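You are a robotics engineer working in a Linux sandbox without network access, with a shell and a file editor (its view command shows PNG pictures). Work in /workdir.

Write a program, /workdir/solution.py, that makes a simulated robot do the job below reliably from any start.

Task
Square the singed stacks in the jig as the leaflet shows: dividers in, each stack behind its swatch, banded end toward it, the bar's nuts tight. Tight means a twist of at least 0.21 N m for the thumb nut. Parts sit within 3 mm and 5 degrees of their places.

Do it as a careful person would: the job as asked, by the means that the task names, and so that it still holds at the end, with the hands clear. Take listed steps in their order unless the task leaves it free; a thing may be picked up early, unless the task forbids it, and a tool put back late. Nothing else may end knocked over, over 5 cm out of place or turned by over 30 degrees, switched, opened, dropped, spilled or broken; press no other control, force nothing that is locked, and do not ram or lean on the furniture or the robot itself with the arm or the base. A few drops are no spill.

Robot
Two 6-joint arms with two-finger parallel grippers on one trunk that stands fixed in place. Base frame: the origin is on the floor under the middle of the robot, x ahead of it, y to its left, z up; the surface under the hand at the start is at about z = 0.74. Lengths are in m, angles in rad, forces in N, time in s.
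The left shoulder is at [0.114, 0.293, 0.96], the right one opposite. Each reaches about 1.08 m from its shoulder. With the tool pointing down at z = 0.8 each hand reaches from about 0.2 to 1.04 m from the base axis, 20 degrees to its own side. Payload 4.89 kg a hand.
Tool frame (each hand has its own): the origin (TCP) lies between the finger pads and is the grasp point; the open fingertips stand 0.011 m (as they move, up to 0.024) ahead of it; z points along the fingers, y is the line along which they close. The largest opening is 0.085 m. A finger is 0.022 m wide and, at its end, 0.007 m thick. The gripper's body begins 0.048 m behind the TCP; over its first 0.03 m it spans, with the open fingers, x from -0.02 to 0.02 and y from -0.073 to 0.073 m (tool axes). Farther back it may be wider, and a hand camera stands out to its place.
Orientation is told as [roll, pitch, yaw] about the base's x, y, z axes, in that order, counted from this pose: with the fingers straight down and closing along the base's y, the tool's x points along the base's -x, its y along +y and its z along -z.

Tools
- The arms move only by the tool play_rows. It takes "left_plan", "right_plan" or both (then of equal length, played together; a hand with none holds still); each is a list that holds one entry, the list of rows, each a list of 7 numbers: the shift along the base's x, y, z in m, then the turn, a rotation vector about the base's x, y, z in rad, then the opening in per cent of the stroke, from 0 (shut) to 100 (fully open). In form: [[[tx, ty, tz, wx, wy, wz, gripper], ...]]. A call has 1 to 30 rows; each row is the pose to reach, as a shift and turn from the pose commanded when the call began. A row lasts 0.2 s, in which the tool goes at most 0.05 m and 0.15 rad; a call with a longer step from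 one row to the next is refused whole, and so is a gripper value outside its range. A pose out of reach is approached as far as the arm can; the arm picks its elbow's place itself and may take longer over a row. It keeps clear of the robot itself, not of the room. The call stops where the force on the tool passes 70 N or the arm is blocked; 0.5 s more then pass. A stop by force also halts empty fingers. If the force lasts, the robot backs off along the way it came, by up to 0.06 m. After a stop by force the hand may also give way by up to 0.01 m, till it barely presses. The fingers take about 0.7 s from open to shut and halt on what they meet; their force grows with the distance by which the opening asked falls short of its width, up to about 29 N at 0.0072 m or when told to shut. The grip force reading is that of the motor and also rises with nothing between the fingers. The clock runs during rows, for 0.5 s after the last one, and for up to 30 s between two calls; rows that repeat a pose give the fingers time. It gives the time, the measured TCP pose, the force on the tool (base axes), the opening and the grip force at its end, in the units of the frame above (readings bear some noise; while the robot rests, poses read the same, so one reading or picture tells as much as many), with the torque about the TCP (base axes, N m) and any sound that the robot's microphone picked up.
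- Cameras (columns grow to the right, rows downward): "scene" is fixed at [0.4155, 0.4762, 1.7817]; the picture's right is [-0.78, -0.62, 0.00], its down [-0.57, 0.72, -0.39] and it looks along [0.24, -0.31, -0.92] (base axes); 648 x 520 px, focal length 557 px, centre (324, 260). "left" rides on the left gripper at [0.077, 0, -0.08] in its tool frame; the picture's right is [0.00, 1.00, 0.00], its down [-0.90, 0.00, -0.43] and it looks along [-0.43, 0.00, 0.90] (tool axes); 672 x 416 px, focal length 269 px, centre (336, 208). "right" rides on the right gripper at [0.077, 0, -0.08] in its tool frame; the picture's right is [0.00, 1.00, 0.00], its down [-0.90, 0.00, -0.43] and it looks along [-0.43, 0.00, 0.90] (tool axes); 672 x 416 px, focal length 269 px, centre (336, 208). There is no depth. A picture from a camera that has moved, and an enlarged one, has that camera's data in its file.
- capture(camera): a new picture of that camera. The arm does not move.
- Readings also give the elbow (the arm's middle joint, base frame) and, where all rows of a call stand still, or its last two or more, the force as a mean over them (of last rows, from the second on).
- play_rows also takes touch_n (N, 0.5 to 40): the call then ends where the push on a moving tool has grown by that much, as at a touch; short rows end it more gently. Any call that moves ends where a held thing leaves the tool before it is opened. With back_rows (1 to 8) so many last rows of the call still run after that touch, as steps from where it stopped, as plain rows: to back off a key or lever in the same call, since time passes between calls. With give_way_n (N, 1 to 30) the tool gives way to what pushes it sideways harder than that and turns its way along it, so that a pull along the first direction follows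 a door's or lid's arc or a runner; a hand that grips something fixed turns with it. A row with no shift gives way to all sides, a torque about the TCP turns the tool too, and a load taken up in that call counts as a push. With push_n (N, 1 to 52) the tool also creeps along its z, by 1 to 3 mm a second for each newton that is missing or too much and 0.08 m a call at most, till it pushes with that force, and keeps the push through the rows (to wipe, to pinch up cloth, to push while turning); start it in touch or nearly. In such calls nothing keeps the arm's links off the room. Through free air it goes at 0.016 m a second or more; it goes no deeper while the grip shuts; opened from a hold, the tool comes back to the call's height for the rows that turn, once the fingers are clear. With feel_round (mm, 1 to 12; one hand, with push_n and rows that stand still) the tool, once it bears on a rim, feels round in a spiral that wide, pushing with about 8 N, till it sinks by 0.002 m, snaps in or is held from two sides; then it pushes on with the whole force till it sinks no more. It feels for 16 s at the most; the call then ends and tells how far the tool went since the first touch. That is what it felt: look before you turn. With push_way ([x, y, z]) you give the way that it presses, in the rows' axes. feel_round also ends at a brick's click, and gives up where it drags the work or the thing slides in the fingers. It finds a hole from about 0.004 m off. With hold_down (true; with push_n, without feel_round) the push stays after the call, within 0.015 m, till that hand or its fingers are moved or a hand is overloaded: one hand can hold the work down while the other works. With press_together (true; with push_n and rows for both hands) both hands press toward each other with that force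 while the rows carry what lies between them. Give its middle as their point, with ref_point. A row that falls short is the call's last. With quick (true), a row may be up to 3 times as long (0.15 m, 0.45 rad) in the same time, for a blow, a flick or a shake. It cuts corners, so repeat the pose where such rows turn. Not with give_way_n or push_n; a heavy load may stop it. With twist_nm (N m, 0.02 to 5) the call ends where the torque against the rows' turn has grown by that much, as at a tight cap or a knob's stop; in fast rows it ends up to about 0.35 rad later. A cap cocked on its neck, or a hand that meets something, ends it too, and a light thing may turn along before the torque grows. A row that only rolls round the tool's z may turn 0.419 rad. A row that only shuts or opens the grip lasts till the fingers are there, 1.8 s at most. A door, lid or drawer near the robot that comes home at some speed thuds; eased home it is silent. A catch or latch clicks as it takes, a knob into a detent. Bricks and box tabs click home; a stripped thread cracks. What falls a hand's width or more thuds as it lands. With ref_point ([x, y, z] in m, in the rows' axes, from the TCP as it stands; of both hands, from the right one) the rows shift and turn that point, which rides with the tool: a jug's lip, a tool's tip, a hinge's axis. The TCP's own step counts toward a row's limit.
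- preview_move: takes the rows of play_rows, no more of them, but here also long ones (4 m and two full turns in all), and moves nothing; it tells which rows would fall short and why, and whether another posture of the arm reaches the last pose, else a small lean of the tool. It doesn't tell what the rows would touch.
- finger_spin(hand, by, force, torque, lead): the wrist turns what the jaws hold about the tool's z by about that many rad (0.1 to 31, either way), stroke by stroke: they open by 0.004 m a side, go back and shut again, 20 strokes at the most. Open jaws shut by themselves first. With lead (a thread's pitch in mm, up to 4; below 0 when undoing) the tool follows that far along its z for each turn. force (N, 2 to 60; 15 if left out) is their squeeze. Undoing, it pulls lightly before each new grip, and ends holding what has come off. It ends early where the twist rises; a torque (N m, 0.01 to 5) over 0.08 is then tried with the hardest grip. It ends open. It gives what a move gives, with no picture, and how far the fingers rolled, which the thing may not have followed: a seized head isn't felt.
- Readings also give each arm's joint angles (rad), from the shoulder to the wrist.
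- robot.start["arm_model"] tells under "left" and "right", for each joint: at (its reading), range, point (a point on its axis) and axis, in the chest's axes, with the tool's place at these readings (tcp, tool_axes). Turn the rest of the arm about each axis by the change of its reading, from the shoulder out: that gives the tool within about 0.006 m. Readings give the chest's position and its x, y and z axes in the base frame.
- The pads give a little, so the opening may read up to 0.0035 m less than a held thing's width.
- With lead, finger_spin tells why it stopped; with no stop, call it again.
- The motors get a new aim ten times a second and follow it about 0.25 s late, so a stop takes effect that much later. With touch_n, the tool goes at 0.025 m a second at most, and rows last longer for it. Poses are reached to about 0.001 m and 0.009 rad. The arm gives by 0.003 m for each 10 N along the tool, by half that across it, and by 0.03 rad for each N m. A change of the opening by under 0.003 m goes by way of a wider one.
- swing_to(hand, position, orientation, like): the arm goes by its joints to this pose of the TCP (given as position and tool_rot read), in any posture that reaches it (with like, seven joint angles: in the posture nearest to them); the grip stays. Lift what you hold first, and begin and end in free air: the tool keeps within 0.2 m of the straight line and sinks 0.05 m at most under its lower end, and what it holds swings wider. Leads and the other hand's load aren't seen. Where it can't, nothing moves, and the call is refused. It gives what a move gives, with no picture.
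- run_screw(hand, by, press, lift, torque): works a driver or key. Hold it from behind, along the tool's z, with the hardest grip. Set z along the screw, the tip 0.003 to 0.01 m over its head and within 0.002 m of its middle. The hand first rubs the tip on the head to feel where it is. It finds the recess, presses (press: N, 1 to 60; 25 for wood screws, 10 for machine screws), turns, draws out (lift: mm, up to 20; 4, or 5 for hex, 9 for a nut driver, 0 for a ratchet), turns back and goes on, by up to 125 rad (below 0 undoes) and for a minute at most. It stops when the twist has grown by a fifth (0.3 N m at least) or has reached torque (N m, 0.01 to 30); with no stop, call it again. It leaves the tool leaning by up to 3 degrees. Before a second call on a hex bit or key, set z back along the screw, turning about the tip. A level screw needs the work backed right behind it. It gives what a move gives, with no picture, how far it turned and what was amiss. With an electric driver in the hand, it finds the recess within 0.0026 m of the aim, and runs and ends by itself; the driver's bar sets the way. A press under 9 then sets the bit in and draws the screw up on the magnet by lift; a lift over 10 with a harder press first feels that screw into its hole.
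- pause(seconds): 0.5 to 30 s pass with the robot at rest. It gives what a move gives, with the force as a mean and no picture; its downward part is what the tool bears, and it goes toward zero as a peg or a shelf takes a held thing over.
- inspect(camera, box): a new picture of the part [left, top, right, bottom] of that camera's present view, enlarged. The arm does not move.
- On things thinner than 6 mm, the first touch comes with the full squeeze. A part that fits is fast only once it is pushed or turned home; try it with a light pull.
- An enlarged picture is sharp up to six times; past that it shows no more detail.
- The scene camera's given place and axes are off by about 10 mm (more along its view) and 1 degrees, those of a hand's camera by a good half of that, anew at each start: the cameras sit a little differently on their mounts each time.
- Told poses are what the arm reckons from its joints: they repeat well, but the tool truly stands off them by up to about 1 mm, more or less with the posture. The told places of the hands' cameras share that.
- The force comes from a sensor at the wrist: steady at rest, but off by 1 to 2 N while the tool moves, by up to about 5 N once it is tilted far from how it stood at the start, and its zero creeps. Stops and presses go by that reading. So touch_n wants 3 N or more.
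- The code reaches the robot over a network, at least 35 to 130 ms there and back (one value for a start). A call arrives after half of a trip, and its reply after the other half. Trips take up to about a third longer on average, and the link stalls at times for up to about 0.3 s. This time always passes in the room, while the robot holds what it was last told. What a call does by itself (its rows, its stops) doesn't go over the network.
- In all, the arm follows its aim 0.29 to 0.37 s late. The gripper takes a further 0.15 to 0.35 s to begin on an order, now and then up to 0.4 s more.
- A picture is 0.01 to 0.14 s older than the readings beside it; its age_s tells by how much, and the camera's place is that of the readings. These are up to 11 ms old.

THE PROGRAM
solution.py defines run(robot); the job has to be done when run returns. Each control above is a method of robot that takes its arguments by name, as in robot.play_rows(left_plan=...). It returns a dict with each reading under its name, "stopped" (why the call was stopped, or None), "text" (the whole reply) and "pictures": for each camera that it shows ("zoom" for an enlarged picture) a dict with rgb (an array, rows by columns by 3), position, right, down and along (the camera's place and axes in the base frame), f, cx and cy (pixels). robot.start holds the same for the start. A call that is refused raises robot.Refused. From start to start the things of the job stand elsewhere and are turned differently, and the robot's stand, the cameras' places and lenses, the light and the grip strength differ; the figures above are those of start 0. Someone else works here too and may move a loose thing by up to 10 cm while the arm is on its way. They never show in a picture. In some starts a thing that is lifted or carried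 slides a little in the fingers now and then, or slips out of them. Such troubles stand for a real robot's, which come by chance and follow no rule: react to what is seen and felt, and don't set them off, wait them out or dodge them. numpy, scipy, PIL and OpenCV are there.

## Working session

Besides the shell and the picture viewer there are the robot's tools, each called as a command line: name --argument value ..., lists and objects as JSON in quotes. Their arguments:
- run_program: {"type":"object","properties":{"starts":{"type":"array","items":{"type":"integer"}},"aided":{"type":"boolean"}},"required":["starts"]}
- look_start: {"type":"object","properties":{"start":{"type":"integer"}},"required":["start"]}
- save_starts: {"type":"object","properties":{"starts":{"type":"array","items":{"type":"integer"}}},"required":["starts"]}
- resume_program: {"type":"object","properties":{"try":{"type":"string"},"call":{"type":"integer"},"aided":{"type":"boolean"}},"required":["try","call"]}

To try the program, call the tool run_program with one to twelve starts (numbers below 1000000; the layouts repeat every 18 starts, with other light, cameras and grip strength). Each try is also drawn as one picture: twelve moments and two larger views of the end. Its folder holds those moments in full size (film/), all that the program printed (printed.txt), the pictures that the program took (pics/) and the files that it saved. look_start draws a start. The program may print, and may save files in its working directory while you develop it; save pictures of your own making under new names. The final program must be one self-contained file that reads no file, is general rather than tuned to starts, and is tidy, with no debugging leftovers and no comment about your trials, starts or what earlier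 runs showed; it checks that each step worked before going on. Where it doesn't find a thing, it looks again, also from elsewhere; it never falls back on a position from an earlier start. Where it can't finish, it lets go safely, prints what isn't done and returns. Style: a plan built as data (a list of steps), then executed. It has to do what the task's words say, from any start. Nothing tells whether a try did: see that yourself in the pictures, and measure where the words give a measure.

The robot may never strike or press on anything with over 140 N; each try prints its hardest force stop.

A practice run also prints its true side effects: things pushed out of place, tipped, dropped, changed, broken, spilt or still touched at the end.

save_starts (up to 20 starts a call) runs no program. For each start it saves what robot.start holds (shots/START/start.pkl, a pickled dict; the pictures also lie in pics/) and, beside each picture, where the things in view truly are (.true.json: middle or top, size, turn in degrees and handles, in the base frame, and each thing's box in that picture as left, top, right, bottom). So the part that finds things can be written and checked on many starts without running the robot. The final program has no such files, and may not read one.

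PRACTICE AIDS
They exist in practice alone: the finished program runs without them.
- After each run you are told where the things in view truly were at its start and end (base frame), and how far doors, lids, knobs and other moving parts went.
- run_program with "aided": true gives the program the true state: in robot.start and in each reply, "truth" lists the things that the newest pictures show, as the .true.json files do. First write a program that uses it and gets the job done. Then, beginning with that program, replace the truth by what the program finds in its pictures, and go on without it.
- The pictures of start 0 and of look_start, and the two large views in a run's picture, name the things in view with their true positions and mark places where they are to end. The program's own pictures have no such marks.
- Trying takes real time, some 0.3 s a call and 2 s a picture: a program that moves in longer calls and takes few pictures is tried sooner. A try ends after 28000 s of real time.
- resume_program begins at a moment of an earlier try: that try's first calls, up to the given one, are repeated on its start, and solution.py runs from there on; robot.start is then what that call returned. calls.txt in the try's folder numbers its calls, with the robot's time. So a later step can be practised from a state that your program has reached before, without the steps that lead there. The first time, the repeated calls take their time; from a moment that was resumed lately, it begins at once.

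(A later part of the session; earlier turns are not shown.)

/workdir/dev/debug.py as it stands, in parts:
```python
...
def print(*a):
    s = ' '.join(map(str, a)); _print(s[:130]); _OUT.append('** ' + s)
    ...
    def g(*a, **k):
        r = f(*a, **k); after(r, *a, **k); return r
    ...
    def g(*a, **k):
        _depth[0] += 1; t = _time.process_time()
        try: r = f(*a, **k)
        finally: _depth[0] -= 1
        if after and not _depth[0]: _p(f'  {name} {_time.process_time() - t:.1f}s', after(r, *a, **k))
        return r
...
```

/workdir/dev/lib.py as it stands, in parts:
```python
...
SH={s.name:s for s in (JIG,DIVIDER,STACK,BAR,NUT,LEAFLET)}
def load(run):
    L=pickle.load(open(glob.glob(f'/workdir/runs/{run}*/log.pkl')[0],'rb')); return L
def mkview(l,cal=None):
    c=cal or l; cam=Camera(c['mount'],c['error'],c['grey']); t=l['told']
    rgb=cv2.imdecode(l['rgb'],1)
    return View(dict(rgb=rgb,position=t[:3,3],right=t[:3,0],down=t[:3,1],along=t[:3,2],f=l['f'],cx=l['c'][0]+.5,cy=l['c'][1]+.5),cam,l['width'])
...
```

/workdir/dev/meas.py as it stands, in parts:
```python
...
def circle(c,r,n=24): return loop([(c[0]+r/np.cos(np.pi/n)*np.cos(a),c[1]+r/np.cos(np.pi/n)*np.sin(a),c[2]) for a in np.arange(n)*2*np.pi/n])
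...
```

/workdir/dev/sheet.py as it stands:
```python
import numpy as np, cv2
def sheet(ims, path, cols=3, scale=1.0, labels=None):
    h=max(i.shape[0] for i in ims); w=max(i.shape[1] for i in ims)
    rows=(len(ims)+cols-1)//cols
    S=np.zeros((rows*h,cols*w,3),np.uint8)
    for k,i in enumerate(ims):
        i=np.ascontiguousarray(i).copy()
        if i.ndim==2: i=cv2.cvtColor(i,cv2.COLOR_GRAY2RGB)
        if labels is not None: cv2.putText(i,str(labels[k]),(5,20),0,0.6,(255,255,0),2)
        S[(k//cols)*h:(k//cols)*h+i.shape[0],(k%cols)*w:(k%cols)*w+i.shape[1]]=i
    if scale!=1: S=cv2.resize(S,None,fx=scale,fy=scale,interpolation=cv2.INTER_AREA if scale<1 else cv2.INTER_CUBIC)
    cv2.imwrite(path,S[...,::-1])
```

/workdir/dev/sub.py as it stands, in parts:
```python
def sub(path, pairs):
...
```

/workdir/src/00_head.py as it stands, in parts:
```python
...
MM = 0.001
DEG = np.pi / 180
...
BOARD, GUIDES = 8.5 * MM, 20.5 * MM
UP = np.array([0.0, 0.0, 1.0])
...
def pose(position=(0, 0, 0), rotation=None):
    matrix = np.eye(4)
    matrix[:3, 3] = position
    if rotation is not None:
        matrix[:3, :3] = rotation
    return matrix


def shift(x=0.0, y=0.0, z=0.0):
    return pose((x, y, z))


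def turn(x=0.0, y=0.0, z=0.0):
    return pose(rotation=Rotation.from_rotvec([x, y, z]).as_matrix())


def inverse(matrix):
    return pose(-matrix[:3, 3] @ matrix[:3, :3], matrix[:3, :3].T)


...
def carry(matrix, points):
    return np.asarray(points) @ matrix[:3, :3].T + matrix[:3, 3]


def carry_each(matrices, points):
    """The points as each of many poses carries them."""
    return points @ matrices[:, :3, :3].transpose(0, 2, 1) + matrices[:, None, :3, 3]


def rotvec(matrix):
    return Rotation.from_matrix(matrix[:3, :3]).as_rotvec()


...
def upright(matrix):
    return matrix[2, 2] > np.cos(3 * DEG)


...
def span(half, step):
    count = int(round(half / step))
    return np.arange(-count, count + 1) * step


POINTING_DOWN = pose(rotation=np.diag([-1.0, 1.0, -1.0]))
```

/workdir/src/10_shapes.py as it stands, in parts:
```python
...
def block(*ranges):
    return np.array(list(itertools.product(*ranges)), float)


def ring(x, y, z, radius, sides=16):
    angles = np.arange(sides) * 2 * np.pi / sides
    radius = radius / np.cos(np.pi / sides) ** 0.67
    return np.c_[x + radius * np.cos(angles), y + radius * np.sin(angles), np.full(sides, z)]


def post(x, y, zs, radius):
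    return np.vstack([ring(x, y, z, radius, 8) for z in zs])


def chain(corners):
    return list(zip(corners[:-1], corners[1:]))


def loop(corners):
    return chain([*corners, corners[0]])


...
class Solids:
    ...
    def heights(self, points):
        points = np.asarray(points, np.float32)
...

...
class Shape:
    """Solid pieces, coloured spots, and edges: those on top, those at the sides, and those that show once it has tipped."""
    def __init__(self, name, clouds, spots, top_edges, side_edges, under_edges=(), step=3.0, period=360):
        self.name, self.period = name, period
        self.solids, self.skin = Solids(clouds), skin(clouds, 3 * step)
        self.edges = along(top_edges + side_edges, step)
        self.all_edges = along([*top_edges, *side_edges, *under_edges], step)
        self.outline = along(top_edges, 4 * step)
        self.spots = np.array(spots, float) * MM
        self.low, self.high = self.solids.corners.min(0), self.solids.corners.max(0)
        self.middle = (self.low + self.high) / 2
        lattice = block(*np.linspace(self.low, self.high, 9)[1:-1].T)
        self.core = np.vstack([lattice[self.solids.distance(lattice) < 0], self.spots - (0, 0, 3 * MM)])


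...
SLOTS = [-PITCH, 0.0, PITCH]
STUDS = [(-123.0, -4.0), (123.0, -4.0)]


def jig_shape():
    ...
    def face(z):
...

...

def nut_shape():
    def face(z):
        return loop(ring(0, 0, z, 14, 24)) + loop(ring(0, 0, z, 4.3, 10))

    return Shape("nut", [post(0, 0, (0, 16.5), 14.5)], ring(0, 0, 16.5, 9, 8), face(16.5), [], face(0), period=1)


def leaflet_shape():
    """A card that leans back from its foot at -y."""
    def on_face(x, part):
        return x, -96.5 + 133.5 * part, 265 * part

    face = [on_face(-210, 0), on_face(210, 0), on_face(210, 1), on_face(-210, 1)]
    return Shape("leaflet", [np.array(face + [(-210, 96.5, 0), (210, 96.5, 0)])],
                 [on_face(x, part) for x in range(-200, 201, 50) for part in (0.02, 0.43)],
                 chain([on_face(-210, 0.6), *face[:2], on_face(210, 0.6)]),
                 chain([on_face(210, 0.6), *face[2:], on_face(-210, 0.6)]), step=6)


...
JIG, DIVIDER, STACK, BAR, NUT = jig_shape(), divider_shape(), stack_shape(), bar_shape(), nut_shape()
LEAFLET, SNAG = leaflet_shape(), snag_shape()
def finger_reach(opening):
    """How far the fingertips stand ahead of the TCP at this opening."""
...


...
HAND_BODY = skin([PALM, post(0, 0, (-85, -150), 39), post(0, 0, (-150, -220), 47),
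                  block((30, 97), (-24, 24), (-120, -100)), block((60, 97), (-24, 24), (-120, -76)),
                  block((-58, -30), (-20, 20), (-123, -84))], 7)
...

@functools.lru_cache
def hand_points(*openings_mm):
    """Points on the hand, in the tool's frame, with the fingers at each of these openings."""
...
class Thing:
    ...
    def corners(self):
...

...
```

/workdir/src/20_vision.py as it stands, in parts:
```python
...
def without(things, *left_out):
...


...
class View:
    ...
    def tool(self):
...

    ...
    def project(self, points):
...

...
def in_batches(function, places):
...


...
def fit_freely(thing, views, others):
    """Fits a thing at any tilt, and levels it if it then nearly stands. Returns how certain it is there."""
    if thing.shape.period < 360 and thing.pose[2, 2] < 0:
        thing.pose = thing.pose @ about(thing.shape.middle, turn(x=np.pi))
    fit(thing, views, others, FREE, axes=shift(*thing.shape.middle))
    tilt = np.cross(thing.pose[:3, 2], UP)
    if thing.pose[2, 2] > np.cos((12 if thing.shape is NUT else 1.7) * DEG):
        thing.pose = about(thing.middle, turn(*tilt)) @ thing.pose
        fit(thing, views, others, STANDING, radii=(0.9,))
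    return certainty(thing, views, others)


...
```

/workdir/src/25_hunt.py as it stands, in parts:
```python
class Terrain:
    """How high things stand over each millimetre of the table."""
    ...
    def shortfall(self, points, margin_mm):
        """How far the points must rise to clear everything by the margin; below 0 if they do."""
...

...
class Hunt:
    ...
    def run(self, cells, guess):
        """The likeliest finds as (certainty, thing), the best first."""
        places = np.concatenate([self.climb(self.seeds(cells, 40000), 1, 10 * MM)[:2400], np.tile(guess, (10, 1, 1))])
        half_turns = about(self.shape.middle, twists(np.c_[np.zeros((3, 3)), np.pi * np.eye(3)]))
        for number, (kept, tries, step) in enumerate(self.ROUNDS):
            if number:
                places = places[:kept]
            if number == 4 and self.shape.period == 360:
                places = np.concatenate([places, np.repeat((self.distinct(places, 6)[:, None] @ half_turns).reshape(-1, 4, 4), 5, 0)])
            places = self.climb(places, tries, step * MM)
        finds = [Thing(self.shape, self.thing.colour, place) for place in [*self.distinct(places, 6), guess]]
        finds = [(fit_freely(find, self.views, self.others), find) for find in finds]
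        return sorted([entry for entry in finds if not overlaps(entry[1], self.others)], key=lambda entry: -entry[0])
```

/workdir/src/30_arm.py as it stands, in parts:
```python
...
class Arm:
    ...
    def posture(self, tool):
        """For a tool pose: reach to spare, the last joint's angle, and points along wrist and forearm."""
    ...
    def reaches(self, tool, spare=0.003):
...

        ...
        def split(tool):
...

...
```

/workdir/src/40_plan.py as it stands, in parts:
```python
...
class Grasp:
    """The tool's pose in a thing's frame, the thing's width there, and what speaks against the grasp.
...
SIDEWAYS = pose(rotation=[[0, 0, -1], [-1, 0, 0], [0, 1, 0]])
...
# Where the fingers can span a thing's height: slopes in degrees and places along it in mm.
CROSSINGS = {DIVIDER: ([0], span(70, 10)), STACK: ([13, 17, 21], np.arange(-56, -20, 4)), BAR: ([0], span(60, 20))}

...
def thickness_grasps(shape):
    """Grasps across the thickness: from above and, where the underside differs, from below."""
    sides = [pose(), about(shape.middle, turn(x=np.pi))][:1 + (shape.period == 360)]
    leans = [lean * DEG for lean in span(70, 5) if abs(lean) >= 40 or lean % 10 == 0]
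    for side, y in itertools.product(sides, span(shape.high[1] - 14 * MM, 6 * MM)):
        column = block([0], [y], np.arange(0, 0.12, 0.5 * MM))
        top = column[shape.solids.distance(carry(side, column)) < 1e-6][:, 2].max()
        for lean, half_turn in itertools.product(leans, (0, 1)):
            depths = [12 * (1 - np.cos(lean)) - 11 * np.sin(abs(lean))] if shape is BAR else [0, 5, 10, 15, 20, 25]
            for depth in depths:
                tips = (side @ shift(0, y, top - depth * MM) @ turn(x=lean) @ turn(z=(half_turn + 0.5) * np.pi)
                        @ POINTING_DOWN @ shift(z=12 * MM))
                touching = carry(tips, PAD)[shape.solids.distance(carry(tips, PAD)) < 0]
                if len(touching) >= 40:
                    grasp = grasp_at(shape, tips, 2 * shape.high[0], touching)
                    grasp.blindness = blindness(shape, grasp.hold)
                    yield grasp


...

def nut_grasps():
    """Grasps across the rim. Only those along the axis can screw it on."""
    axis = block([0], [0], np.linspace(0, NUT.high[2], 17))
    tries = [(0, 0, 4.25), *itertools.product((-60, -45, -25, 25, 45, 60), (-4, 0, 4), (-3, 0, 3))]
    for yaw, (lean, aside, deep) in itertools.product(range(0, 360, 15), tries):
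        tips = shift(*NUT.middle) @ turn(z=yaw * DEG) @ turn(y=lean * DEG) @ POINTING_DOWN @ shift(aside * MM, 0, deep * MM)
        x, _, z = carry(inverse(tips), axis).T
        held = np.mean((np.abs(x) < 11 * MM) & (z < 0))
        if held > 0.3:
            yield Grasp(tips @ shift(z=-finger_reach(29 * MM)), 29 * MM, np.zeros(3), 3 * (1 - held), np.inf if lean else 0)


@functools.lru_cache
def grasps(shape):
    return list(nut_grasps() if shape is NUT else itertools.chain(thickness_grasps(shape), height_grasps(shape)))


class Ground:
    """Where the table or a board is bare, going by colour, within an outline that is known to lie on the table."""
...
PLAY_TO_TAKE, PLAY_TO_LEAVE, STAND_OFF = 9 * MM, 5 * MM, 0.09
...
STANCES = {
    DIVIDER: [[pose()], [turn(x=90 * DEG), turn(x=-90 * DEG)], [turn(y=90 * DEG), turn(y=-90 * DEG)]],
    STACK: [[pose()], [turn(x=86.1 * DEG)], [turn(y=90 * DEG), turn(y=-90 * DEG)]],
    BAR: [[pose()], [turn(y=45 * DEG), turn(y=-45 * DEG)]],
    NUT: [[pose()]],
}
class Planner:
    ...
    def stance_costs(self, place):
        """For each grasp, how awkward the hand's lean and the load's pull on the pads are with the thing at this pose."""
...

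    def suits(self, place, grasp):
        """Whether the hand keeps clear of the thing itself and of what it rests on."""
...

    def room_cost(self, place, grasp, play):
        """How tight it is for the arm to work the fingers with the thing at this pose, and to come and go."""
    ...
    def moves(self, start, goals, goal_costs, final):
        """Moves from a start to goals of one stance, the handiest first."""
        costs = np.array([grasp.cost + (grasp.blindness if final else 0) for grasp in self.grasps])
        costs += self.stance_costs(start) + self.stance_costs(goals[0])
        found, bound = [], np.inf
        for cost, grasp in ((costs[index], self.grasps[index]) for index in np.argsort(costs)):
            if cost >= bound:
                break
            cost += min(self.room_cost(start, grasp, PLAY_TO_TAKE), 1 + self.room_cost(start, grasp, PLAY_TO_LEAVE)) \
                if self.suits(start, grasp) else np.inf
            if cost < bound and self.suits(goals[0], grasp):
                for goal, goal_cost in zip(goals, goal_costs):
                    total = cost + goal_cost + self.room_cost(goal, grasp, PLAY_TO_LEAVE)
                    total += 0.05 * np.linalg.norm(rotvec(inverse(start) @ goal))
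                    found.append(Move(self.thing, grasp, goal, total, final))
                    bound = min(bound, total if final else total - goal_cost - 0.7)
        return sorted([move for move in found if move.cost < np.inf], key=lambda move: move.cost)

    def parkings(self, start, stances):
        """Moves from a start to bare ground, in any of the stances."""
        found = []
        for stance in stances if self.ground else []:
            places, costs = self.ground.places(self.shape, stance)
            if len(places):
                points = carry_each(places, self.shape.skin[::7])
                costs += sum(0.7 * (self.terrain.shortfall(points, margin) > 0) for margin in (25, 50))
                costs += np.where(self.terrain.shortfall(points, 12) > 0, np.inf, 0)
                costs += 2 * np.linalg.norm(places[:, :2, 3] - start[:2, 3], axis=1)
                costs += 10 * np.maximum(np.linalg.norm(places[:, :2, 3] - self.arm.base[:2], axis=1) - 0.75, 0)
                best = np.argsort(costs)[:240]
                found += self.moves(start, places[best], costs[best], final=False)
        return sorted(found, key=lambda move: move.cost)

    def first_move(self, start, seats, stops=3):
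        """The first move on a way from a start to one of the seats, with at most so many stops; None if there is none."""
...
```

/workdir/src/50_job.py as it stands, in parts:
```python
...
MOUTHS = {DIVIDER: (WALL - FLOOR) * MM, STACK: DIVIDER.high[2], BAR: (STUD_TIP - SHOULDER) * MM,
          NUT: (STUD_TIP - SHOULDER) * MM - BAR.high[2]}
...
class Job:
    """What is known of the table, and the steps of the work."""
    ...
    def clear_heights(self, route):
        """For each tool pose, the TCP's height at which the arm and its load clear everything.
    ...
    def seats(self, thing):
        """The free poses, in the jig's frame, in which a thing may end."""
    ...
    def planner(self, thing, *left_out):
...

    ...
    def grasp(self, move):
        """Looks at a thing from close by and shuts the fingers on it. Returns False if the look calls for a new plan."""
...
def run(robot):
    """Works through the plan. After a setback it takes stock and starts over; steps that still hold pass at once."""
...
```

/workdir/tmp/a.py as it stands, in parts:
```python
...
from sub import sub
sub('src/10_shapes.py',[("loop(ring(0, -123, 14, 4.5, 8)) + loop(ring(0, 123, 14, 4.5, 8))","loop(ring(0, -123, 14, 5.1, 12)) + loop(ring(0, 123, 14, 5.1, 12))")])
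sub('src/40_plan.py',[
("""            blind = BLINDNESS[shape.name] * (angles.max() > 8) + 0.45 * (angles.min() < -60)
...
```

```bash
cd /workdir && cat dev/t7.py; cat dev/sub.py; python3 - <<'E'
import json,glob
for s in range(18):
    f=glob.glob(f'shots/{s}/pics/*scene.true.json')[0]
    T=json.load(open(f)); T=T if isinstance(T,list) else T.get('things',T)
    d={}
    for t in T: d.setdefault(t['name'],t)
    print(s,[ (n[:6],[round(c,2) for c in d[n]['centre'][:2]],round(d[n]['yaw'])) for n in ('squaring jig','blue lining stack','black lining stack') if n in d], len(T))
E
```

```text
from lib import *
class R: pass
t0=time.time(); print([len(grasps(s)) for s in (DIVIDER,STACK,BAR,NUT)],time.time()-t0, len(hand_points(16,25)))
def desc(g):
    z=g.hold[:3,2]; tip=carry(g.hold,[0,0,finger_reach(g.width)])
    return 'y%+.0f z%.0f l%+.0f c%s'%(tip[1]*1e3,tip[2]*1e3,np.arctan2(z[1],-z[2])/DEG,'+' if g.hold[1,0]>0 else '-')
def bg(arm,t,T,seats):
    m=Planner(arm,t,without(T,t),TABLE_Z,None).first_move(t.pose,seats)
    return m and (m.cost,m.grasp,m.goal)
for s in map(int,sys.argv[1:]):
    r=R(); r.start=pickle.load(open(f'../shots/{s}/start.pkl','rb')); arm=Arm(r,'left')
    TT={}
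    for f in glob.glob(f'../shots/{s}/pics/*.true.json'):
        for t in json.load(open(f))['things']: TT[t['name']+str(t['centre'])]=t
    T=true_things(TT.values()); l=[t for t in TT.values() if t['name']=='squaring leaflet']
    if l: T.append(Thing(LEAFLET,'white',shift(*l[0]['centre'][:2],TABLE_Z)@turn(z=l[0]['yaw']*DEG)))
    jig=[t for t in T if t.shape is JIG][0]; t0=time.time(); o=''
    slots=list(SLOTS)
    for t in sorted([t for t in T if t.shape is DIVIDER],key=lambda t:-np.linalg.norm(t.middle-arm.base)):
        b=bg(arm,t,T,[jig.pose@shift(x*MM,0,FLOOR*MM)@turn(z=a) for x in slots for a in (0,np.pi)])
        if b: t.pose=b[2]; x=(inverse(jig.pose)@t.pose)[0,3]/MM; slots=[k for k in slots if abs(k-x)>1]; o+=' D%.1f %s @%.0f|'%(b[0],desc(b[1]),x)
        else: o+=' D NONE|'
    for c,x in (('blue',1),('black',0),('brown',3),('grey',2)):
        for t in [t for t in T if t.colour==c]:
            b=bg(arm,t,T,[jig.pose@shift(BAYS[x]*MM,0,FLOOR*MM)])
            if b: t.pose=b[2]; o+=' %s%.1f %s|'%(c[:3],b[0],desc(b[1]))
            else: o+=' %s NONE|'%c
    for t in [t for t in T if t.shape is BAR]:
        b=bg(arm,t,T,[jig.pose@shift(0,-0.004,SHOULDER*MM)@turn(z=a) for a in (np.pi/2,-np.pi/2)])
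        o+=' bar%.1f %s'%(b[0],desc(b[1])) if b else ' bar NONE'
    print(s,'%.0fs'%(time.time()-t0),o)
def sub(path, pairs):
    path='/workdir/'+path; s=open(path).read()
    for a,b in pairs:
        if isinstance(a,tuple):
            i=s.index(a[0]); j=s.index(a[1],i) if a[1] else len(s); s=s[:i]+b+s[j:]
        else:
            assert a in s,(path,a); s=s.replace(a,b)
    open(path,'w').write(s)
0 [('squari', [0.75, 0.18], 149), ('blue l', [0.85, 0.35], -134), ('black ', [0.47, -0.06], -132)] 13
1 [('squari', [0.8, 0.12], -135), ('blue l', [0.9, 0.29], -138), ('black ', [0.54, -0.08], -140)] 13
2 [('squari', [0.76, 0.16], -135), ('blue l', [0.86, 0.36], -145), ('black ', [0.48, -0.06], -133)] 13
3 [('squari', [0.76, 0.16], -135), ('blue l', [0.88, 0.38], -133), ('black ', [0.48, -0.05], -133)] 13
4 [('squari', [0.75, 0.19], 127), ('blue l', [0.87, 0.36], -132), ('black ', [0.47, -0.04], -141)] 13
5 [('squari', [0.76, 0.16], -135), ('blue l', [0.87, 0.36], -146), ('black ', [0.49, -0.06], -131)] 12
6 [('squari', [0.76, 0.16], -135), ('blue l', [0.86, 0.36], -138), ('black ', [0.48, -0.07], -135)] 13
7 [('squari', [0.76, 0.17], 137), ('blue l', [0.88, 0.38], -133), ('black ', [0.47, -0.04], -135)] 13
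8 [('squari', [0.76, 0.16], -135), ('blue l', [0.89, 0.36], -131), ('black ', [0.49, -0.05], -133)] 12
9 [('squari', [0.76, 0.23], -135), ('blue l', [0.85, 0.42], -138), ('black ', [0.49, 0.03], -134)] 13
10 [('squari', [0.8, 0.12], -135), ('blue l', [0.89, 0.32], -133), ('black ', [0.52, -0.06], 55)] 14
11 [('squari', [0.76, 0.16], -135), ('blue l', [0.91, 0.34], -129), ('black ', [0.47, -0.02], -142)] 13
12 [('squari', [0.76, 0.23], -135), ('blue l', [0.86, 0.39], -133), ('black ', [0.45, 0.03], -138)] 12
13 [('squari', [0.76, 0.16], -135), ('blue l', [0.88, 0.32], -130), ('black ', [0.47, -0.05], -141)] 13
14 [('squari', [0.76, 0.23], -135), ('blue l', [0.89, 0.45], -145), ('black ', [0.46, 0.01], -131)] 13
15 [('squari', [0.76, 0.23], -135), ('blue l', [0.91, 0.42], -130), ('black ', [0.47, 0.02], -140)] 13
16 [('squari', [0.8, 0.12], -135), ('blue l', [0.9, 0.28], -137), ('black ', [0.51, -0.07], -129)] 12
17 [('squari', [0.74, 0.17], 159), ('blue l', [0.9, 0.36], -133), ('black ', [0.46, -0.04], -135)] 12
```

```bash
cd /workdir && ls runs/016_start30/film runs/017_start0/film; tail -n 12 runs/016_start30/log.txt | cut -c1-400; grep -n -A3 "CHAOS brown" runs/017_start0/log.txt | cut -c1-300;  grep -n -B6 "CHAOS brown" runs/017_start0/log.txt | cut -c1-200
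```

```text
runs/016_start30/film:
00_0s.png
01_22s.png
02_56s.png
03_74s.png
04_96s.png
05_121s.png
06_136s.png
07_161s.png
08_192s.png
09_230s.png
10_273s.png
11_322s.png

runs/017_start0/film:
00_0s.png
01_37s.png
02_60s.png
03_116s.png
04_148s.png
05_231s.png
06_276s.png
07_348s.png
08_454s.png
09_575s.png
10_675s.png
11_807s.png
   [112] t=293 play l [16]  p=[ 746.5  142.3 1150.2] w=85.1 F=[ 0.5 -0.3 -0.1] T=[4. 6. 1.]  
   [113] pic 31
   [114] t=298 play l [17]  p=[ 416.8  -36.4 1150. ] w=85.1 F=[ 0.8  0.  -0.2] T=[1. 9. 1.]  
   [115] pic 32
   [116] t=302 play l [12]  p=[ 526.3  128.3 1149.7] w=85.1 F=[ 0.2 -0.7 -0.1] T=[10.  0.  1.]  
   [117] pic 33
   [118] t=308 play l [23]  p=[ 783.2  246.9 1060.4] w=85.1 F=[-0.6 -0.6 -0.6] T=[ 10. -12.   1.]  
   [119] pic 34
   [120] t=316 play l [20]  p=[ 738.4  248.1 1059.7] w=85.1 F=[ 0.6 -1.4 -0.6] T=[22.  7. -2.]  
   [121] pic 35
   [122] t=322 play l [20]  p=[ 737.5  204.2 1060.1] w=85.1 F=[ 0.5 -0.3  0.2] T=[ 4.  5. -2.]  
   [123] pic 36
327:** CHAOS brown stack row 21/29
328-   [225] t=651 play l [25]  p=[707.6 256.9 938.1] w=39.6 F=[-0.2 -0.3 -0.9] T=[ 3. -2.  2.]  {'heard': 'thud'}
329-   [226] t=653 play l [4]  p=[707.7 256.9 938.1] w=0.0 F=[ 0.  -0.2 -1.2] T=[2. 1. 2.]  
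330-** brown stack behind its swatch: chaos drop
321-  fit brown stack v[65] sup=0.90 tint=1.00 d=[ 0.3 -0.   0.1  0.  -0.1  0. ]
322-   [220] t=636 play l [3]  p=[934.8 472.7 914.8] w=41.6 F=[ 0.  -1.  -0.4] T=[13. -1.  2.]  
323-   [221] t=637 play l [4]  p=[934.8 472.7 914.8] w=41.6 F=[ 0.  -0.8 -0.9] T=[11. -2.  2.]  
324-   [222] t=641 play l [14] {'touch_n': 6} p=[934.3 472.3 848. ] w=41.6 F=[-0.2 -1.  -0.2] T=[13. -4.  2.]  
325-   [223] t=643 play l [4]  p=[934.4 472.3 848.1] w=32.0 F=[-0.1 -1.2  0. ] T=[17. -6.  2.]  
326-   [224] t=645 play l [8] {'touch_n': 12} p=[934.1 472.1 882.9] w=32.0 F=[-0.1 -0.6 -1.7] T=[9. 1. 1.]  
327:** CHAOS brown stack row 21/29
```

View /workdir/runs/016_start30/film.png

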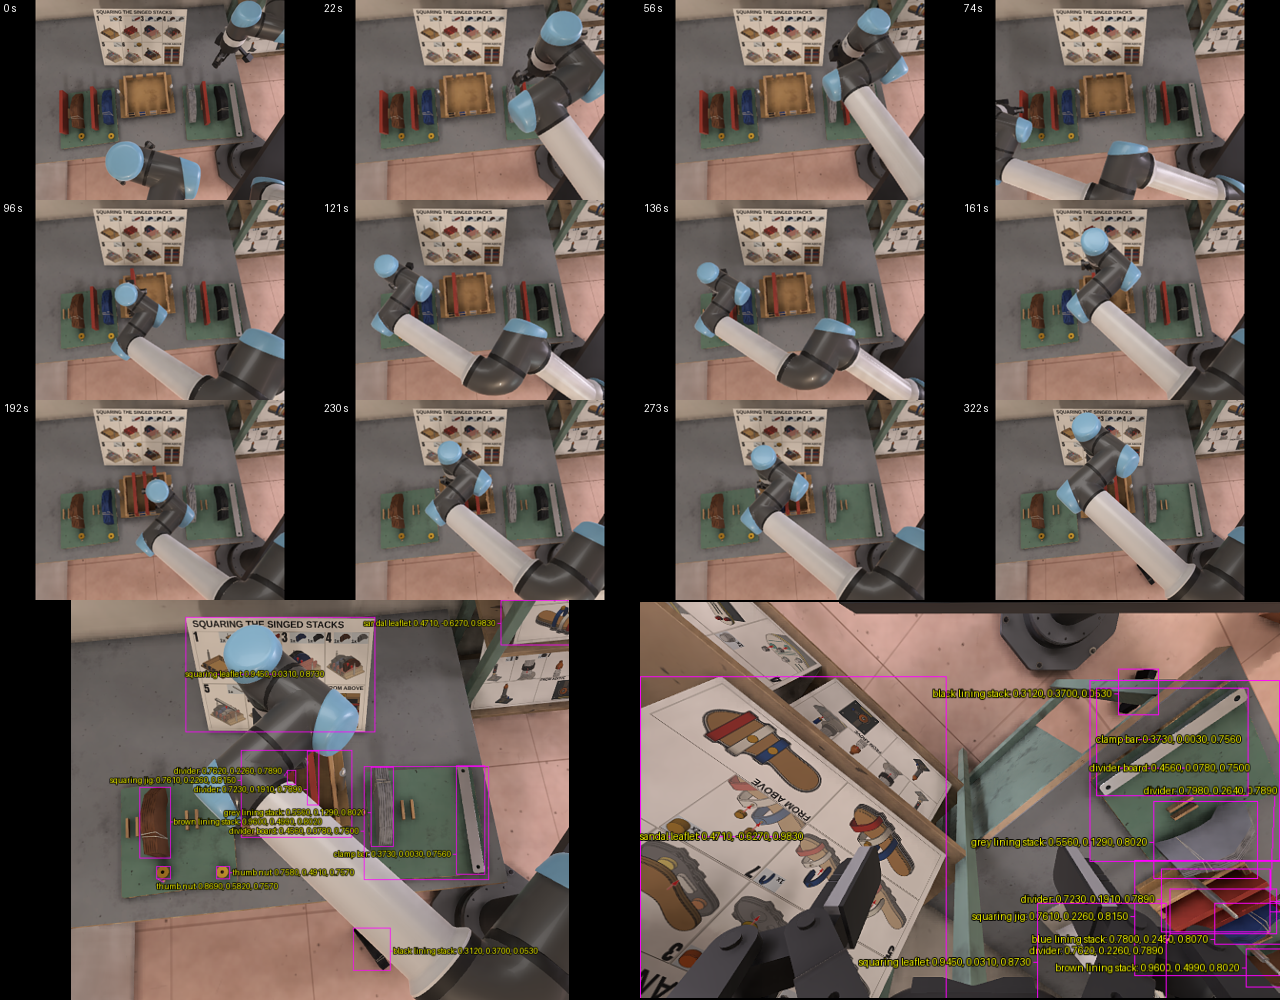

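```bash
cd /workdir && mkdir -p bak/src_017 && cp src/*.py bak/src_017/ && cat >> dev/lib.py <<'E'
class Fake:
    class Refused(Exception): pass
def job_at(run,call):
    A=pickle.load(open(glob.glob(f'/workdir/runs/{run}*/states.pkl')[0],'rb')); S=A[call]
    r=Fake(); r.start=pickle.load(open(f'/workdir/shots/{int(run.split("start")[1])%18}/start.pkl','rb')); job=Job(r)
    sh=dict(SH,snag=SNAG)
    job.camera.mount,job.camera.error,job.camera.grey=S['cam']; job.bays=S['bays']
    job.things=[Thing(sh[n],c,p,s) for n,c,p,s in S['things']]; job.jig=job.things[0]; job.outline=ConvexHull(S['outline'])
    if S['ground']: job.ground=Ground.__new__(Ground); vars(job.ground).update(S['ground'])
    return job
def topview(job,extra=(),paths=(),centre=None,scale=1.0,size=(900,620)):
    c=job.jig.middle if centre is None else centre; Rm=turn(z=135*DEG)[:2,:2]
    px=lambda p:np.int32(((np.asarray(p)[...,:2]-c[:2])@Rm.T*(1,-1))*1000*scale+np.array(size)/2)
    im=np.full((size[1],size[0],3),235,np.uint8)
    col=dict(red=(200,40,40),blue=(40,60,200),brown=(130,80,40),black=(20,20,20),grey=(130,130,130),steel=(120,160,170),brass=(220,180,0),wooden=(200,160,100),white=(255,255,255))
    cv2.polylines(im,[px(job.outline.points[job.outline.vertices])],True,(0,160,0))
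    for t in job.things:
        for cl in t.shape.solids.clouds:
            h=cv2.convexHull(px(carry(t.pose,cl))); cv2.fillConvexPoly(im,h,col.get(t.colour,(255,0,255))); cv2.polylines(im,[h],True,(0,0,0))
    for pts,colour in extra: cv2.polylines(im,[cv2.convexHull(px(pts))],True,colour)
    for pts,colour in paths:
        for u in px(pts): cv2.circle(im,tuple(map(int,u)),1,colour,-1)
    return im
E
cd dev && cat > t8.py <<'E'
from lib import *
job=job_at('017_start4',91)
t=[t for t in job.parts if t.shape is DIVIDER and not upright(t.pose)][0]
print(t.pose, job.table, job.arm.roll_limit)
for out in ([],['blue'],['blue','brown'],['blue','red'],['blue','red','brown'],['wooden']):
    P=job.planner(t,*[o for o in job.things if o.colour in out])
    sc=P.stance_costs(t.pose); ok=[(g,c) for g,c in zip(P.grasps,sc) if c<np.inf]
    su=[(g,c) for g,c in ok if P.suits(t.pose,g)]
    ro=[(g,c) for g,c in su if P.room_cost(t.pose,g,PLAY_TO_LEAVE)<np.inf]
    print(out,len(ok),len(su),len(ro), sorted(set((round(np.arccos(-(t.pose@g.hold)[2,2])/DEG),round(g.width*1e3)) for g,c in ro)), sorted(set(round(np.arcsin(g.hold[1,2])/DEG) for g,c in ro)))
    print('   ',[len(P.parkings(t.pose,s)) for s in STANCES[DIVIDER]], P.first_move(t.pose,job.jig.pose@np.array(job.seats(t))) is not None)
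sheet([topview(job)],'/workdir/tmp/a.png',cols=1)
E
python3 t8.py
```

```text
[[-0.1   0.73  0.68  0.86]
 [-0.1  -0.69  0.72  0.25]
 [ 0.99 -0.    0.14  0.75]
 [ 0.    0.    0.    1.  ]] 0.7404561703922432 3.05433
[] 900 762 0 [] []
    [0, 0, 0] False
['blue'] 900 762 0 [] []
    [0, 0, 0] False
['blue', 'brown'] 900 762 0 [] []
    [0, 0, 0] False
['blue', 'red'] 900 762 0 [] []
    [0, 0, 0] False
['blue', 'red', 'brown'] 900 762 0 [] []
    [0, 0, 0] False
['wooden'] 900 762 50 [(8, 70), (17, 70), (31, 70), (36, 70), (41, 70)] [0, 15, 30, 35, 40]
    [0, 168, 0] True
```

View /workdir/tmp/a.png

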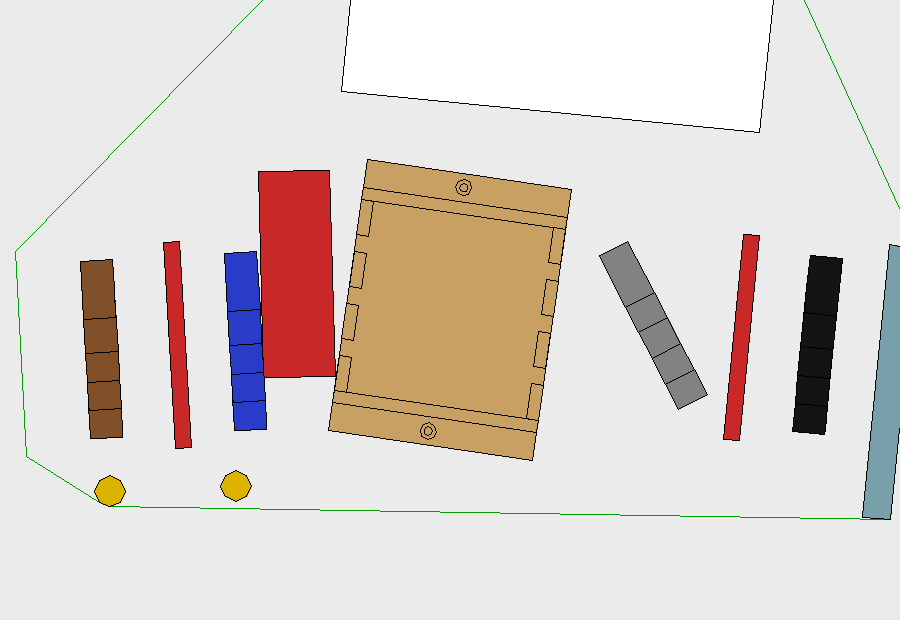

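```bash
cd /workdir/dev && cat > t9.py <<'E'
from lib import *
ims=[]
for run,ids,near in (('017_start7',[131,132,133,167,168,169],(0.854,0.198,0.847)),('017_start3',[119,120,121],(0.871,0.5856,0.757))):
    L=load(run)
    for i in ids:
        v=mkview(L[i]); u=v.project(np.array(near)); h=int(0.028*v.focal/np.linalg.norm(v.eye-near))
        im=v.rgb[int(u[1])-h:int(u[1])+h,int(u[0])-h:int(u[0])+h]; ims.append(cv2.resize(np.uint8(np.clip(im*1.4,0,255)),(300,300),interpolation=cv2.INTER_CUBIC))
L=load('017_start7')
for i,l in enumerate(L):
    if i>165 and l['held']:
        v=mkview(l); near=carry(v.tool@l['in_hand'],NUT.middle); u=v.project(near); h=int(0.028*v.focal/np.linalg.norm(v.eye-near))
        im=v.rgb[int(u[1])-h:int(u[1])+h,int(u[0])-h:int(u[0])+h]; ims.append(cv2.resize(np.uint8(np.clip(im*1.4,0,255)),(300,300),interpolation=cv2.INTER_CUBIC)); print(i)
sheet(ims,'/workdir/tmp/a.png',cols=4)
E
python3 t9.py; grep -A12 '"thumb nut"' ../shots/0/pics/000_scene.true.json | tr -d ' \n' | cut -c1-400
```

```text
171
176
180
181
{"time_s":0.0,"things":[{"name":"squaringjig","centre":[0.746,0.179,0.815],"size":[0.274,0.206,0.151],"yaw":149.0,"tilt":0,"foot_top_z":[0.74,0.891],"box":[222,174,365,342]},{"name":"blackliningstack","centre":[0.473,-0.057,0.802],"size":[0.032,0.178,0.106],"yaw":-132.0,"tilt":0,"foot_top_z":[0.749,0.855],"box":[453,209,503,295]},{"name":"blueliningstack","centre":[0.855,0.349,0.802],"size":[0.032
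```

View /workdir/tmp/a.png

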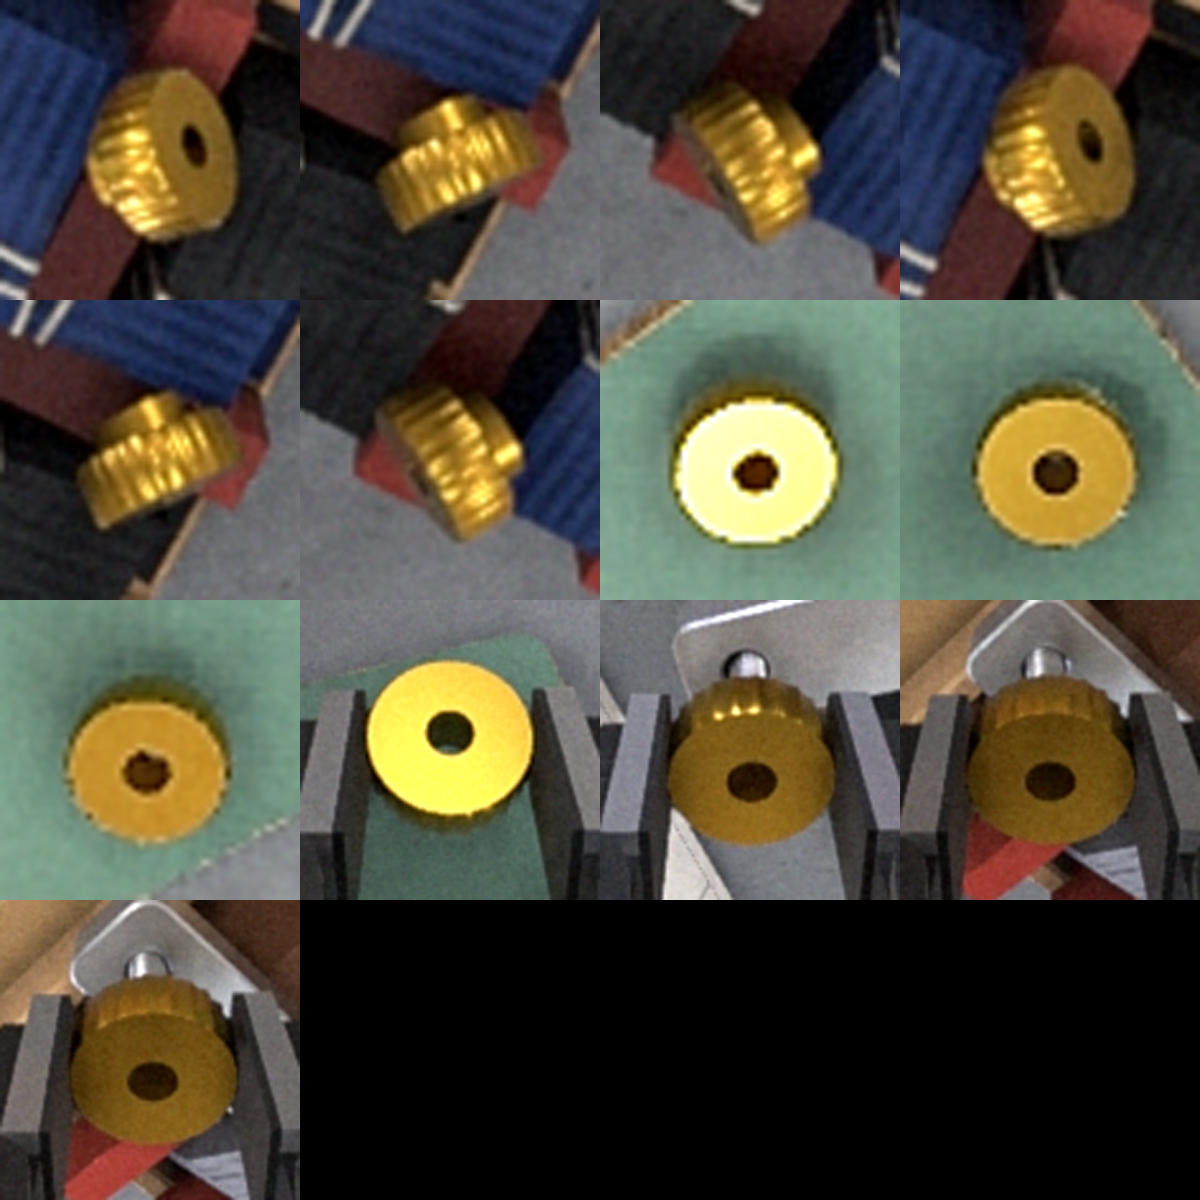

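```bash
cd /workdir/dev && cat > e1.py <<'E'
from sub import sub
sub('src/10_shapes.py',[(("def nut_shape():","def leaflet_shape"),'''def nut_shape():
    """A knurled disc on top of a short hub; z = 0 is the hub's face."""
    def circles(*levels):
        return [edge for z, radius in levels for edge in loop(ring(0, 0, z, radius, round(1.5 * radius) + 3))]

    return Shape("nut", [post(0, 0, (HUB, 16.5), 14.5), post(0, 0, (0, HUB), 7.2)], ring(0, 0, 16.5, 9, 8),
                 circles((16.5, 14), (16.5, 4.3)), [], circles((HUB, 14), (0, 7), (0, 4.3)), step=2.0, period=1)


'''),
("STUDS = [(-123.0, -4.0), (123.0, -4.0)]\n","STUDS = [(-123.0, -4.0), (123.0, -4.0)]\nHUB = 5.5\n"),
("""        self.name, self.period = name, period
""","""        self.name, self.period, self.reversible = name, period, period == 180
""")])
sub('src/20_vision.py',[("if thing.shape.period < 360 and thing.pose[2, 2] < 0:","if thing.shape.reversible and thing.pose[2, 2] < 0:")])
sub('src/25_hunt.py',[("if number == 4 and self.shape.period == 360:","if number == 4 and not self.shape.reversible:")])
sub('src/40_plan.py',[
("DIVIDER: ([0], span(70, 10))","DIVIDER: ([0], span(90, 10))"),
("[:1 + (shape.period == 360)]","[:2 - shape.reversible]"),
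(("def nut_grasps():","@functools.lru_cache\ndef grasps"),'''def nut_grasps():
    """Grasps across the rim, of which only those from above can screw it on, and grasps across the faces."""
    axis = block([0], [0], np.linspace(HUB * MM, NUT.high[2], 12))
    leans = [side * lean for side in (-1, 1) for lean in (15, 30, 45, 60, 75, 90, 105, 120, 135, 150, 165)]
    for yaw in np.arange(0, 360, 15) * DEG:
        centred = shift(*axis.mean(0)) @ turn(z=yaw)
        for lean, aside, deep in [(0, 0, 7), *itertools.product(leans, (-5, 0, 5), (0, 3, 6))]:
            tips = centred @ turn(y=lean * DEG) @ POINTING_DOWN @ shift(aside * MM, 0, deep * MM)
            x, _, z = carry(inverse(tips), axis).T
            held = np.mean((np.abs(x) < 11 * MM) & (z < 0))
            if held > 0.4:
                yield Grasp(tips @ shift(z=-finger_reach(29 * MM)), 29 * MM, np.zeros(3), 3 * (1 - held), np.inf if lean else 0)
        for side, deep in itertools.product((0, np.pi), (-2 * MM, 3 * MM, 8 * MM)):
            tips = shift(*NUT.middle) @ turn(z=yaw) @ SIDEWAYS @ turn(z=side) @ shift(z=deep)
            yield Grasp(tips @ shift(z=-finger_reach(NUT.high[2])), NUT.high[2], np.zeros(3), 1.5 - 100 * deep)


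'''),
("    NUT: [[pose()]],","    NUT: [[pose()], [turn(x=90 * DEG)]],"),
("""                best = np.argsort(costs)[:240]
""","""                best = np.argsort(costs)[:min(240, np.isfinite(costs).sum())]
"""),
("""        costs = np.array([grasp.cost + (grasp.blindness""","""        if not len(goals):
            return []
        costs = np.array([grasp.cost + (grasp.blindness"""),
])
open('/workdir/src/45_route.py','w').write('''def arch(heights):
    """The lowest heights over these that first only rise and then only fall."""
    return np.minimum(np.maximum.accumulate(heights, -1), np.maximum.accumulate(heights[..., ::-1], -1)[..., ::-1])


def underside(points, step):
    """Of the points over each square of this size, the lowest."""
    points = points[np.argsort(points[:, 2])]
    return points[np.unique(np.floor(points[:, :2] / step), axis=0, return_index=True)[1]]


class Detour:
    """Bends a straight carry so that the load stays low and well over the table, where a fall would do least harm."""

    def __init__(self, arm, start, goal, load, terrain, outline, table):
        self.arm, self.terrain, self.outline, self.table = arm, terrain, outline, table
        self.line = np.array([start] + arm.route(start, goal, 0.03))
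        self.load, self.middle = underside(load.shape.skin @ load.pose[:3, :3].T, 16 * MM) + load.pose[:3, 3], load.middle
        hand = underside(carry(start, HAND_BODY), 30 * MM)
        self.load, self.middle, self.body = (carry(inverse(start), points) for points in (self.load, [self.middle], np.vstack([self.load, hand])))
        self.stops = np.linspace(0, len(self.line) - 1, 28).astype(int)
        self.rolls = np.array([arm.posture(tool)[1] for tool in self.line[self.stops]])

    def bent(self, bends, stops):
        """For each set of bends (waves by x, y and yaw): the tool's poses at these stops, and their yaws off the line."""
        offsets = np.sin(np.pi * np.outer(stops / stops[-1], [1, 2, 3, 4])) @ bends
        tools = np.tile(self.line[stops], (len(bends), 1, 1, 1))
        tools[..., :3, :3] = Rotation.from_rotvec(np.outer(offsets[..., 2], UP)).as_matrix().reshape(*offsets.shape, 3) @ tools[..., :3, :3]
        tools[..., :2, 3] += offsets[..., :2]
        tools[:, 1:-1, 2, 3] = self.line[[0, -1], 2, 3].min()
        return tools, offsets[..., 2]

    def risks(self, bends):
        tools, yaws = self.bent(bends, self.stops)
        shape, flat = yaws.shape, tools.reshape(-1, 4, 4)
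        rises = np.maximum(self.terrain.shortfall(carry_each(flat, self.body), 18), 0).reshape(shape)
        tools[..., 2, 3] = arch(tools[..., 2, 3] + rises)
        falls = carry_each(flat, self.load)[..., 2].min(1) - self.table
        inside = -(carry_each(flat, self.middle)[:, 0, :2] @ self.outline.equations[:, :2].T + self.outline.equations[:, 2]).max(1)
        harm = ((1 + (falls / 0.06) ** 3) * (1 + 3 * np.maximum(1 - inside / 0.15, 0) ** 2)).reshape(shape)
        turns = np.linalg.norm(np.diff(tools[..., :3, :3], axis=1), axis=(2, 3)) / np.sqrt(2)
        lengths = np.hypot(np.linalg.norm(np.diff(tools[..., :3, 3], axis=1), axis=2), 0.15 * turns)
        out = np.linalg.norm(tools[..., :2, 3] - self.arm.base[:2], axis=2)
        awkward = (out > max(*out[0, [0, -1]], 0.8) + 5 * MM) | (np.abs(self.rolls + yaws) > np.maximum(np.abs(self.rolls), 2.5) + 0.01)
        return (lengths * (harm[:, 1:] + harm[:, :-1])).sum(1) * (1 + awkward.sum(1))

    def route(self):
        """Tool poses about a centimetre apart along the best way found, or along the line if the arm cannot follow that."""
        random, best = np.random.default_rng(0), np.zeros((12, 4, 3))
        for spread, count in ((1, 60), (0.6, 25), (0.4, 25), (0.25, 20), (0.15, 20), (0.1, 15), (0.05, 15)):
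            steps = random.normal(size=(count, *best.shape)) * spread * np.outer([1, 0.6, 0.4, 0.25], [0.07, 0.07, 0.8])
            tries = np.concatenate([best, *(best + steps)])
            best = tries[np.argsort(in_batches(self.risks, tries))[:len(best)]]
        for bends in (best[:1], 0 * best[:1]):
            tools = self.bent(bends, np.arange(len(self.line)))[0][0]
            steps = [np.hypot(np.linalg.norm(b[:2, 3] - a[:2, 3]) / 0.0095, np.linalg.norm(rotvec(b @ inverse(a))) / 0.055) for a, b in chain(tools)]
            route = [*tools[np.unique(np.floor(np.cumsum([0, *steps])), return_index=True)[1]], tools[-1]]
            if all(self.arm.reaches(tool, -0.01) for tool in route):
                break
        return route


''')
E
python3 e1.py && cat > t10.py <<'E'
from lib import *
ims=[]
for run in sys.argv[1:]:
    A=pickle.load(open(glob.glob(f'/workdir/runs/{run}*/states.pkl')[0],'rb'))
    calls=sorted(k for k in A if k!='first' and A[k]['kind']=='plan')
    for k,nxt in zip(calls,calls[1:]):
        m=A[nxt]['move']; job=job_at(run,k); t=job.things[m[0]]; hold=m[1]['hold']
        if not m[4]: continue
        t.pose=shift(z=0.035)@t.pose; start=t.pose@hold; goal=shift(z=MOUTHS[t.shape]+0.008)@m[2]@hold
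        t0=time.process_time(); D=Detour(job.arm,start,goal,t,Terrain(without(job.things,t),job.table+GUIDES),job.outline,job.table); r=D.route(); dt=time.process_time()-t0
        job.held,job.in_hand=t,inverse(hold); job.arm.reply=dict(job.arm.reply,left_grip_width=m[1]['width']); job.arm.opening=0
        def top(route): 
            h=np.maximum(job.clear_heights(route),[x[2,3] for x in route]); return arch(h)-(start[2,3]-t.corners[:,2].min())-job.table
        s=[start]+job.arm.route(start,goal,0.21); h1,h0=top(r),top(s)
        print(run,k,t,'%.1fs'%dt,'n',len(s),len(r),'max h %.0f -> %.0f'%(h0.max()*1e3,h1.max()*1e3),'n>110: %d -> %d'%((h0>.11).sum(),(h1>.11).sum()))
        ims.append(topview(job,[(carry(x@inverse(hold),t.shape.solids.corners),(255,0,255) if h>0.14 else (0,150,255) if h>0.06 else (0,180,0)) for x,h in list(zip(r,h1))[::3]],scale=0.45,size=(440,290)))
sheet(ims,'/workdir/tmp/a.png',cols=4)
E
python3 t10.py 017_start3 017_start7
```

```text
017_start3 24 red divider 0.3s n 47 57 max h 163 -> 128 n>110: 37 -> 25
017_start3 86 red divider 0.3s n 100 48 max h 80 -> 80 n>110: 0 -> 0
017_start3 104 red divider 0.3s n 31 52 max h 163 -> 128 n>110: 21 -> 9
017_start3 121 red divider 0.3s n 27 33 max h 163 -> 163 n>110: 18 -> 14
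017_start3 139 blue stack 0.3s n 28 37 max h 159 -> 97 n>110: 9 -> 0
017_start3 156 black stack 0.3s n 48 48 max h 150 -> 144 n>110: 35 -> 34
017_start3 203 black stack 0.4s n 34 14 max h 92 -> 92 n>110: 0 -> 0
017_start3 221 brown stack 0.3s n 53 80 max h 157 -> 97 n>110: 20 -> 0
017_start3 297 brown stack 0.4s n 25 17 max h 106 -> 106 n>110: 0 -> 0
017_start3 314 grey stack 0.3s n 110 97 max h 147 -> 143 n>110: 83 -> 14
017_start3 336 steel bar 0.3s n 55 72 max h 163 -> 163 n>110: 28 -> 11
017_start3 356 brass nut 0.2s n 41 42 max h 163 -> 163 n>110: 17 -> 6
017_start3 432 brass nut 0.2s n 41 44 max h 163 -> 163 n>110: 17 -> 6
017_start7 24 red divider 0.3s n 56 69 max h 128 -> 128 n>110: 36 -> 24
017_start7 45 red divider 0.3s n 56 52 max h 128 -> 128 n>110: 32 -> 9
017_start7 165 red divider 0.3s n 46 45 max h 163 -> 67 n>110: 9 -> 0
017_start7 191 red divider 0.3s n 55 47 max h 163 -> 127 n>110: 34 -> 12
017_start7 228 red divider 0.3s n 53 54 max h 163 -> 127 n>110: 38 -> 8
017_start7 248 blue stack 0.3s n 30 36 max h 163 -> 97 n>110: 5 -> 0
017_start7 285 blue stack 0.3s n 31 43 max h 163 -> 97 n>110: 6 -> 0
017_start7 303 black stack 0.3s n 55 82 max h 133 -> 96 n>110: 41 -> 0
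017_start7 323 brown stack 0.3s n 56 50 max h 100 -> 96 n>110: 0 -> 0
017_start7 342 grey stack 0.4s n 162 112 max h 134 -> 97 n>110: 81 -> 0
017_start7 363 steel bar 0.3s n 51 60 max h 163 -> 163 n>110: 21 -> 10
017_start7 400 steel bar 0.3s n 22 16 max h 163 -> 163 n>110: 12 -> 9
017_start7 421 brass nut 0.2s n 55 57 max h 164 -> 164 n>110: 23 -> 13
017_start7 572 brass nut 0.2s n 32 47 max h 163 -> 163 n>110: 14 -> 8
```

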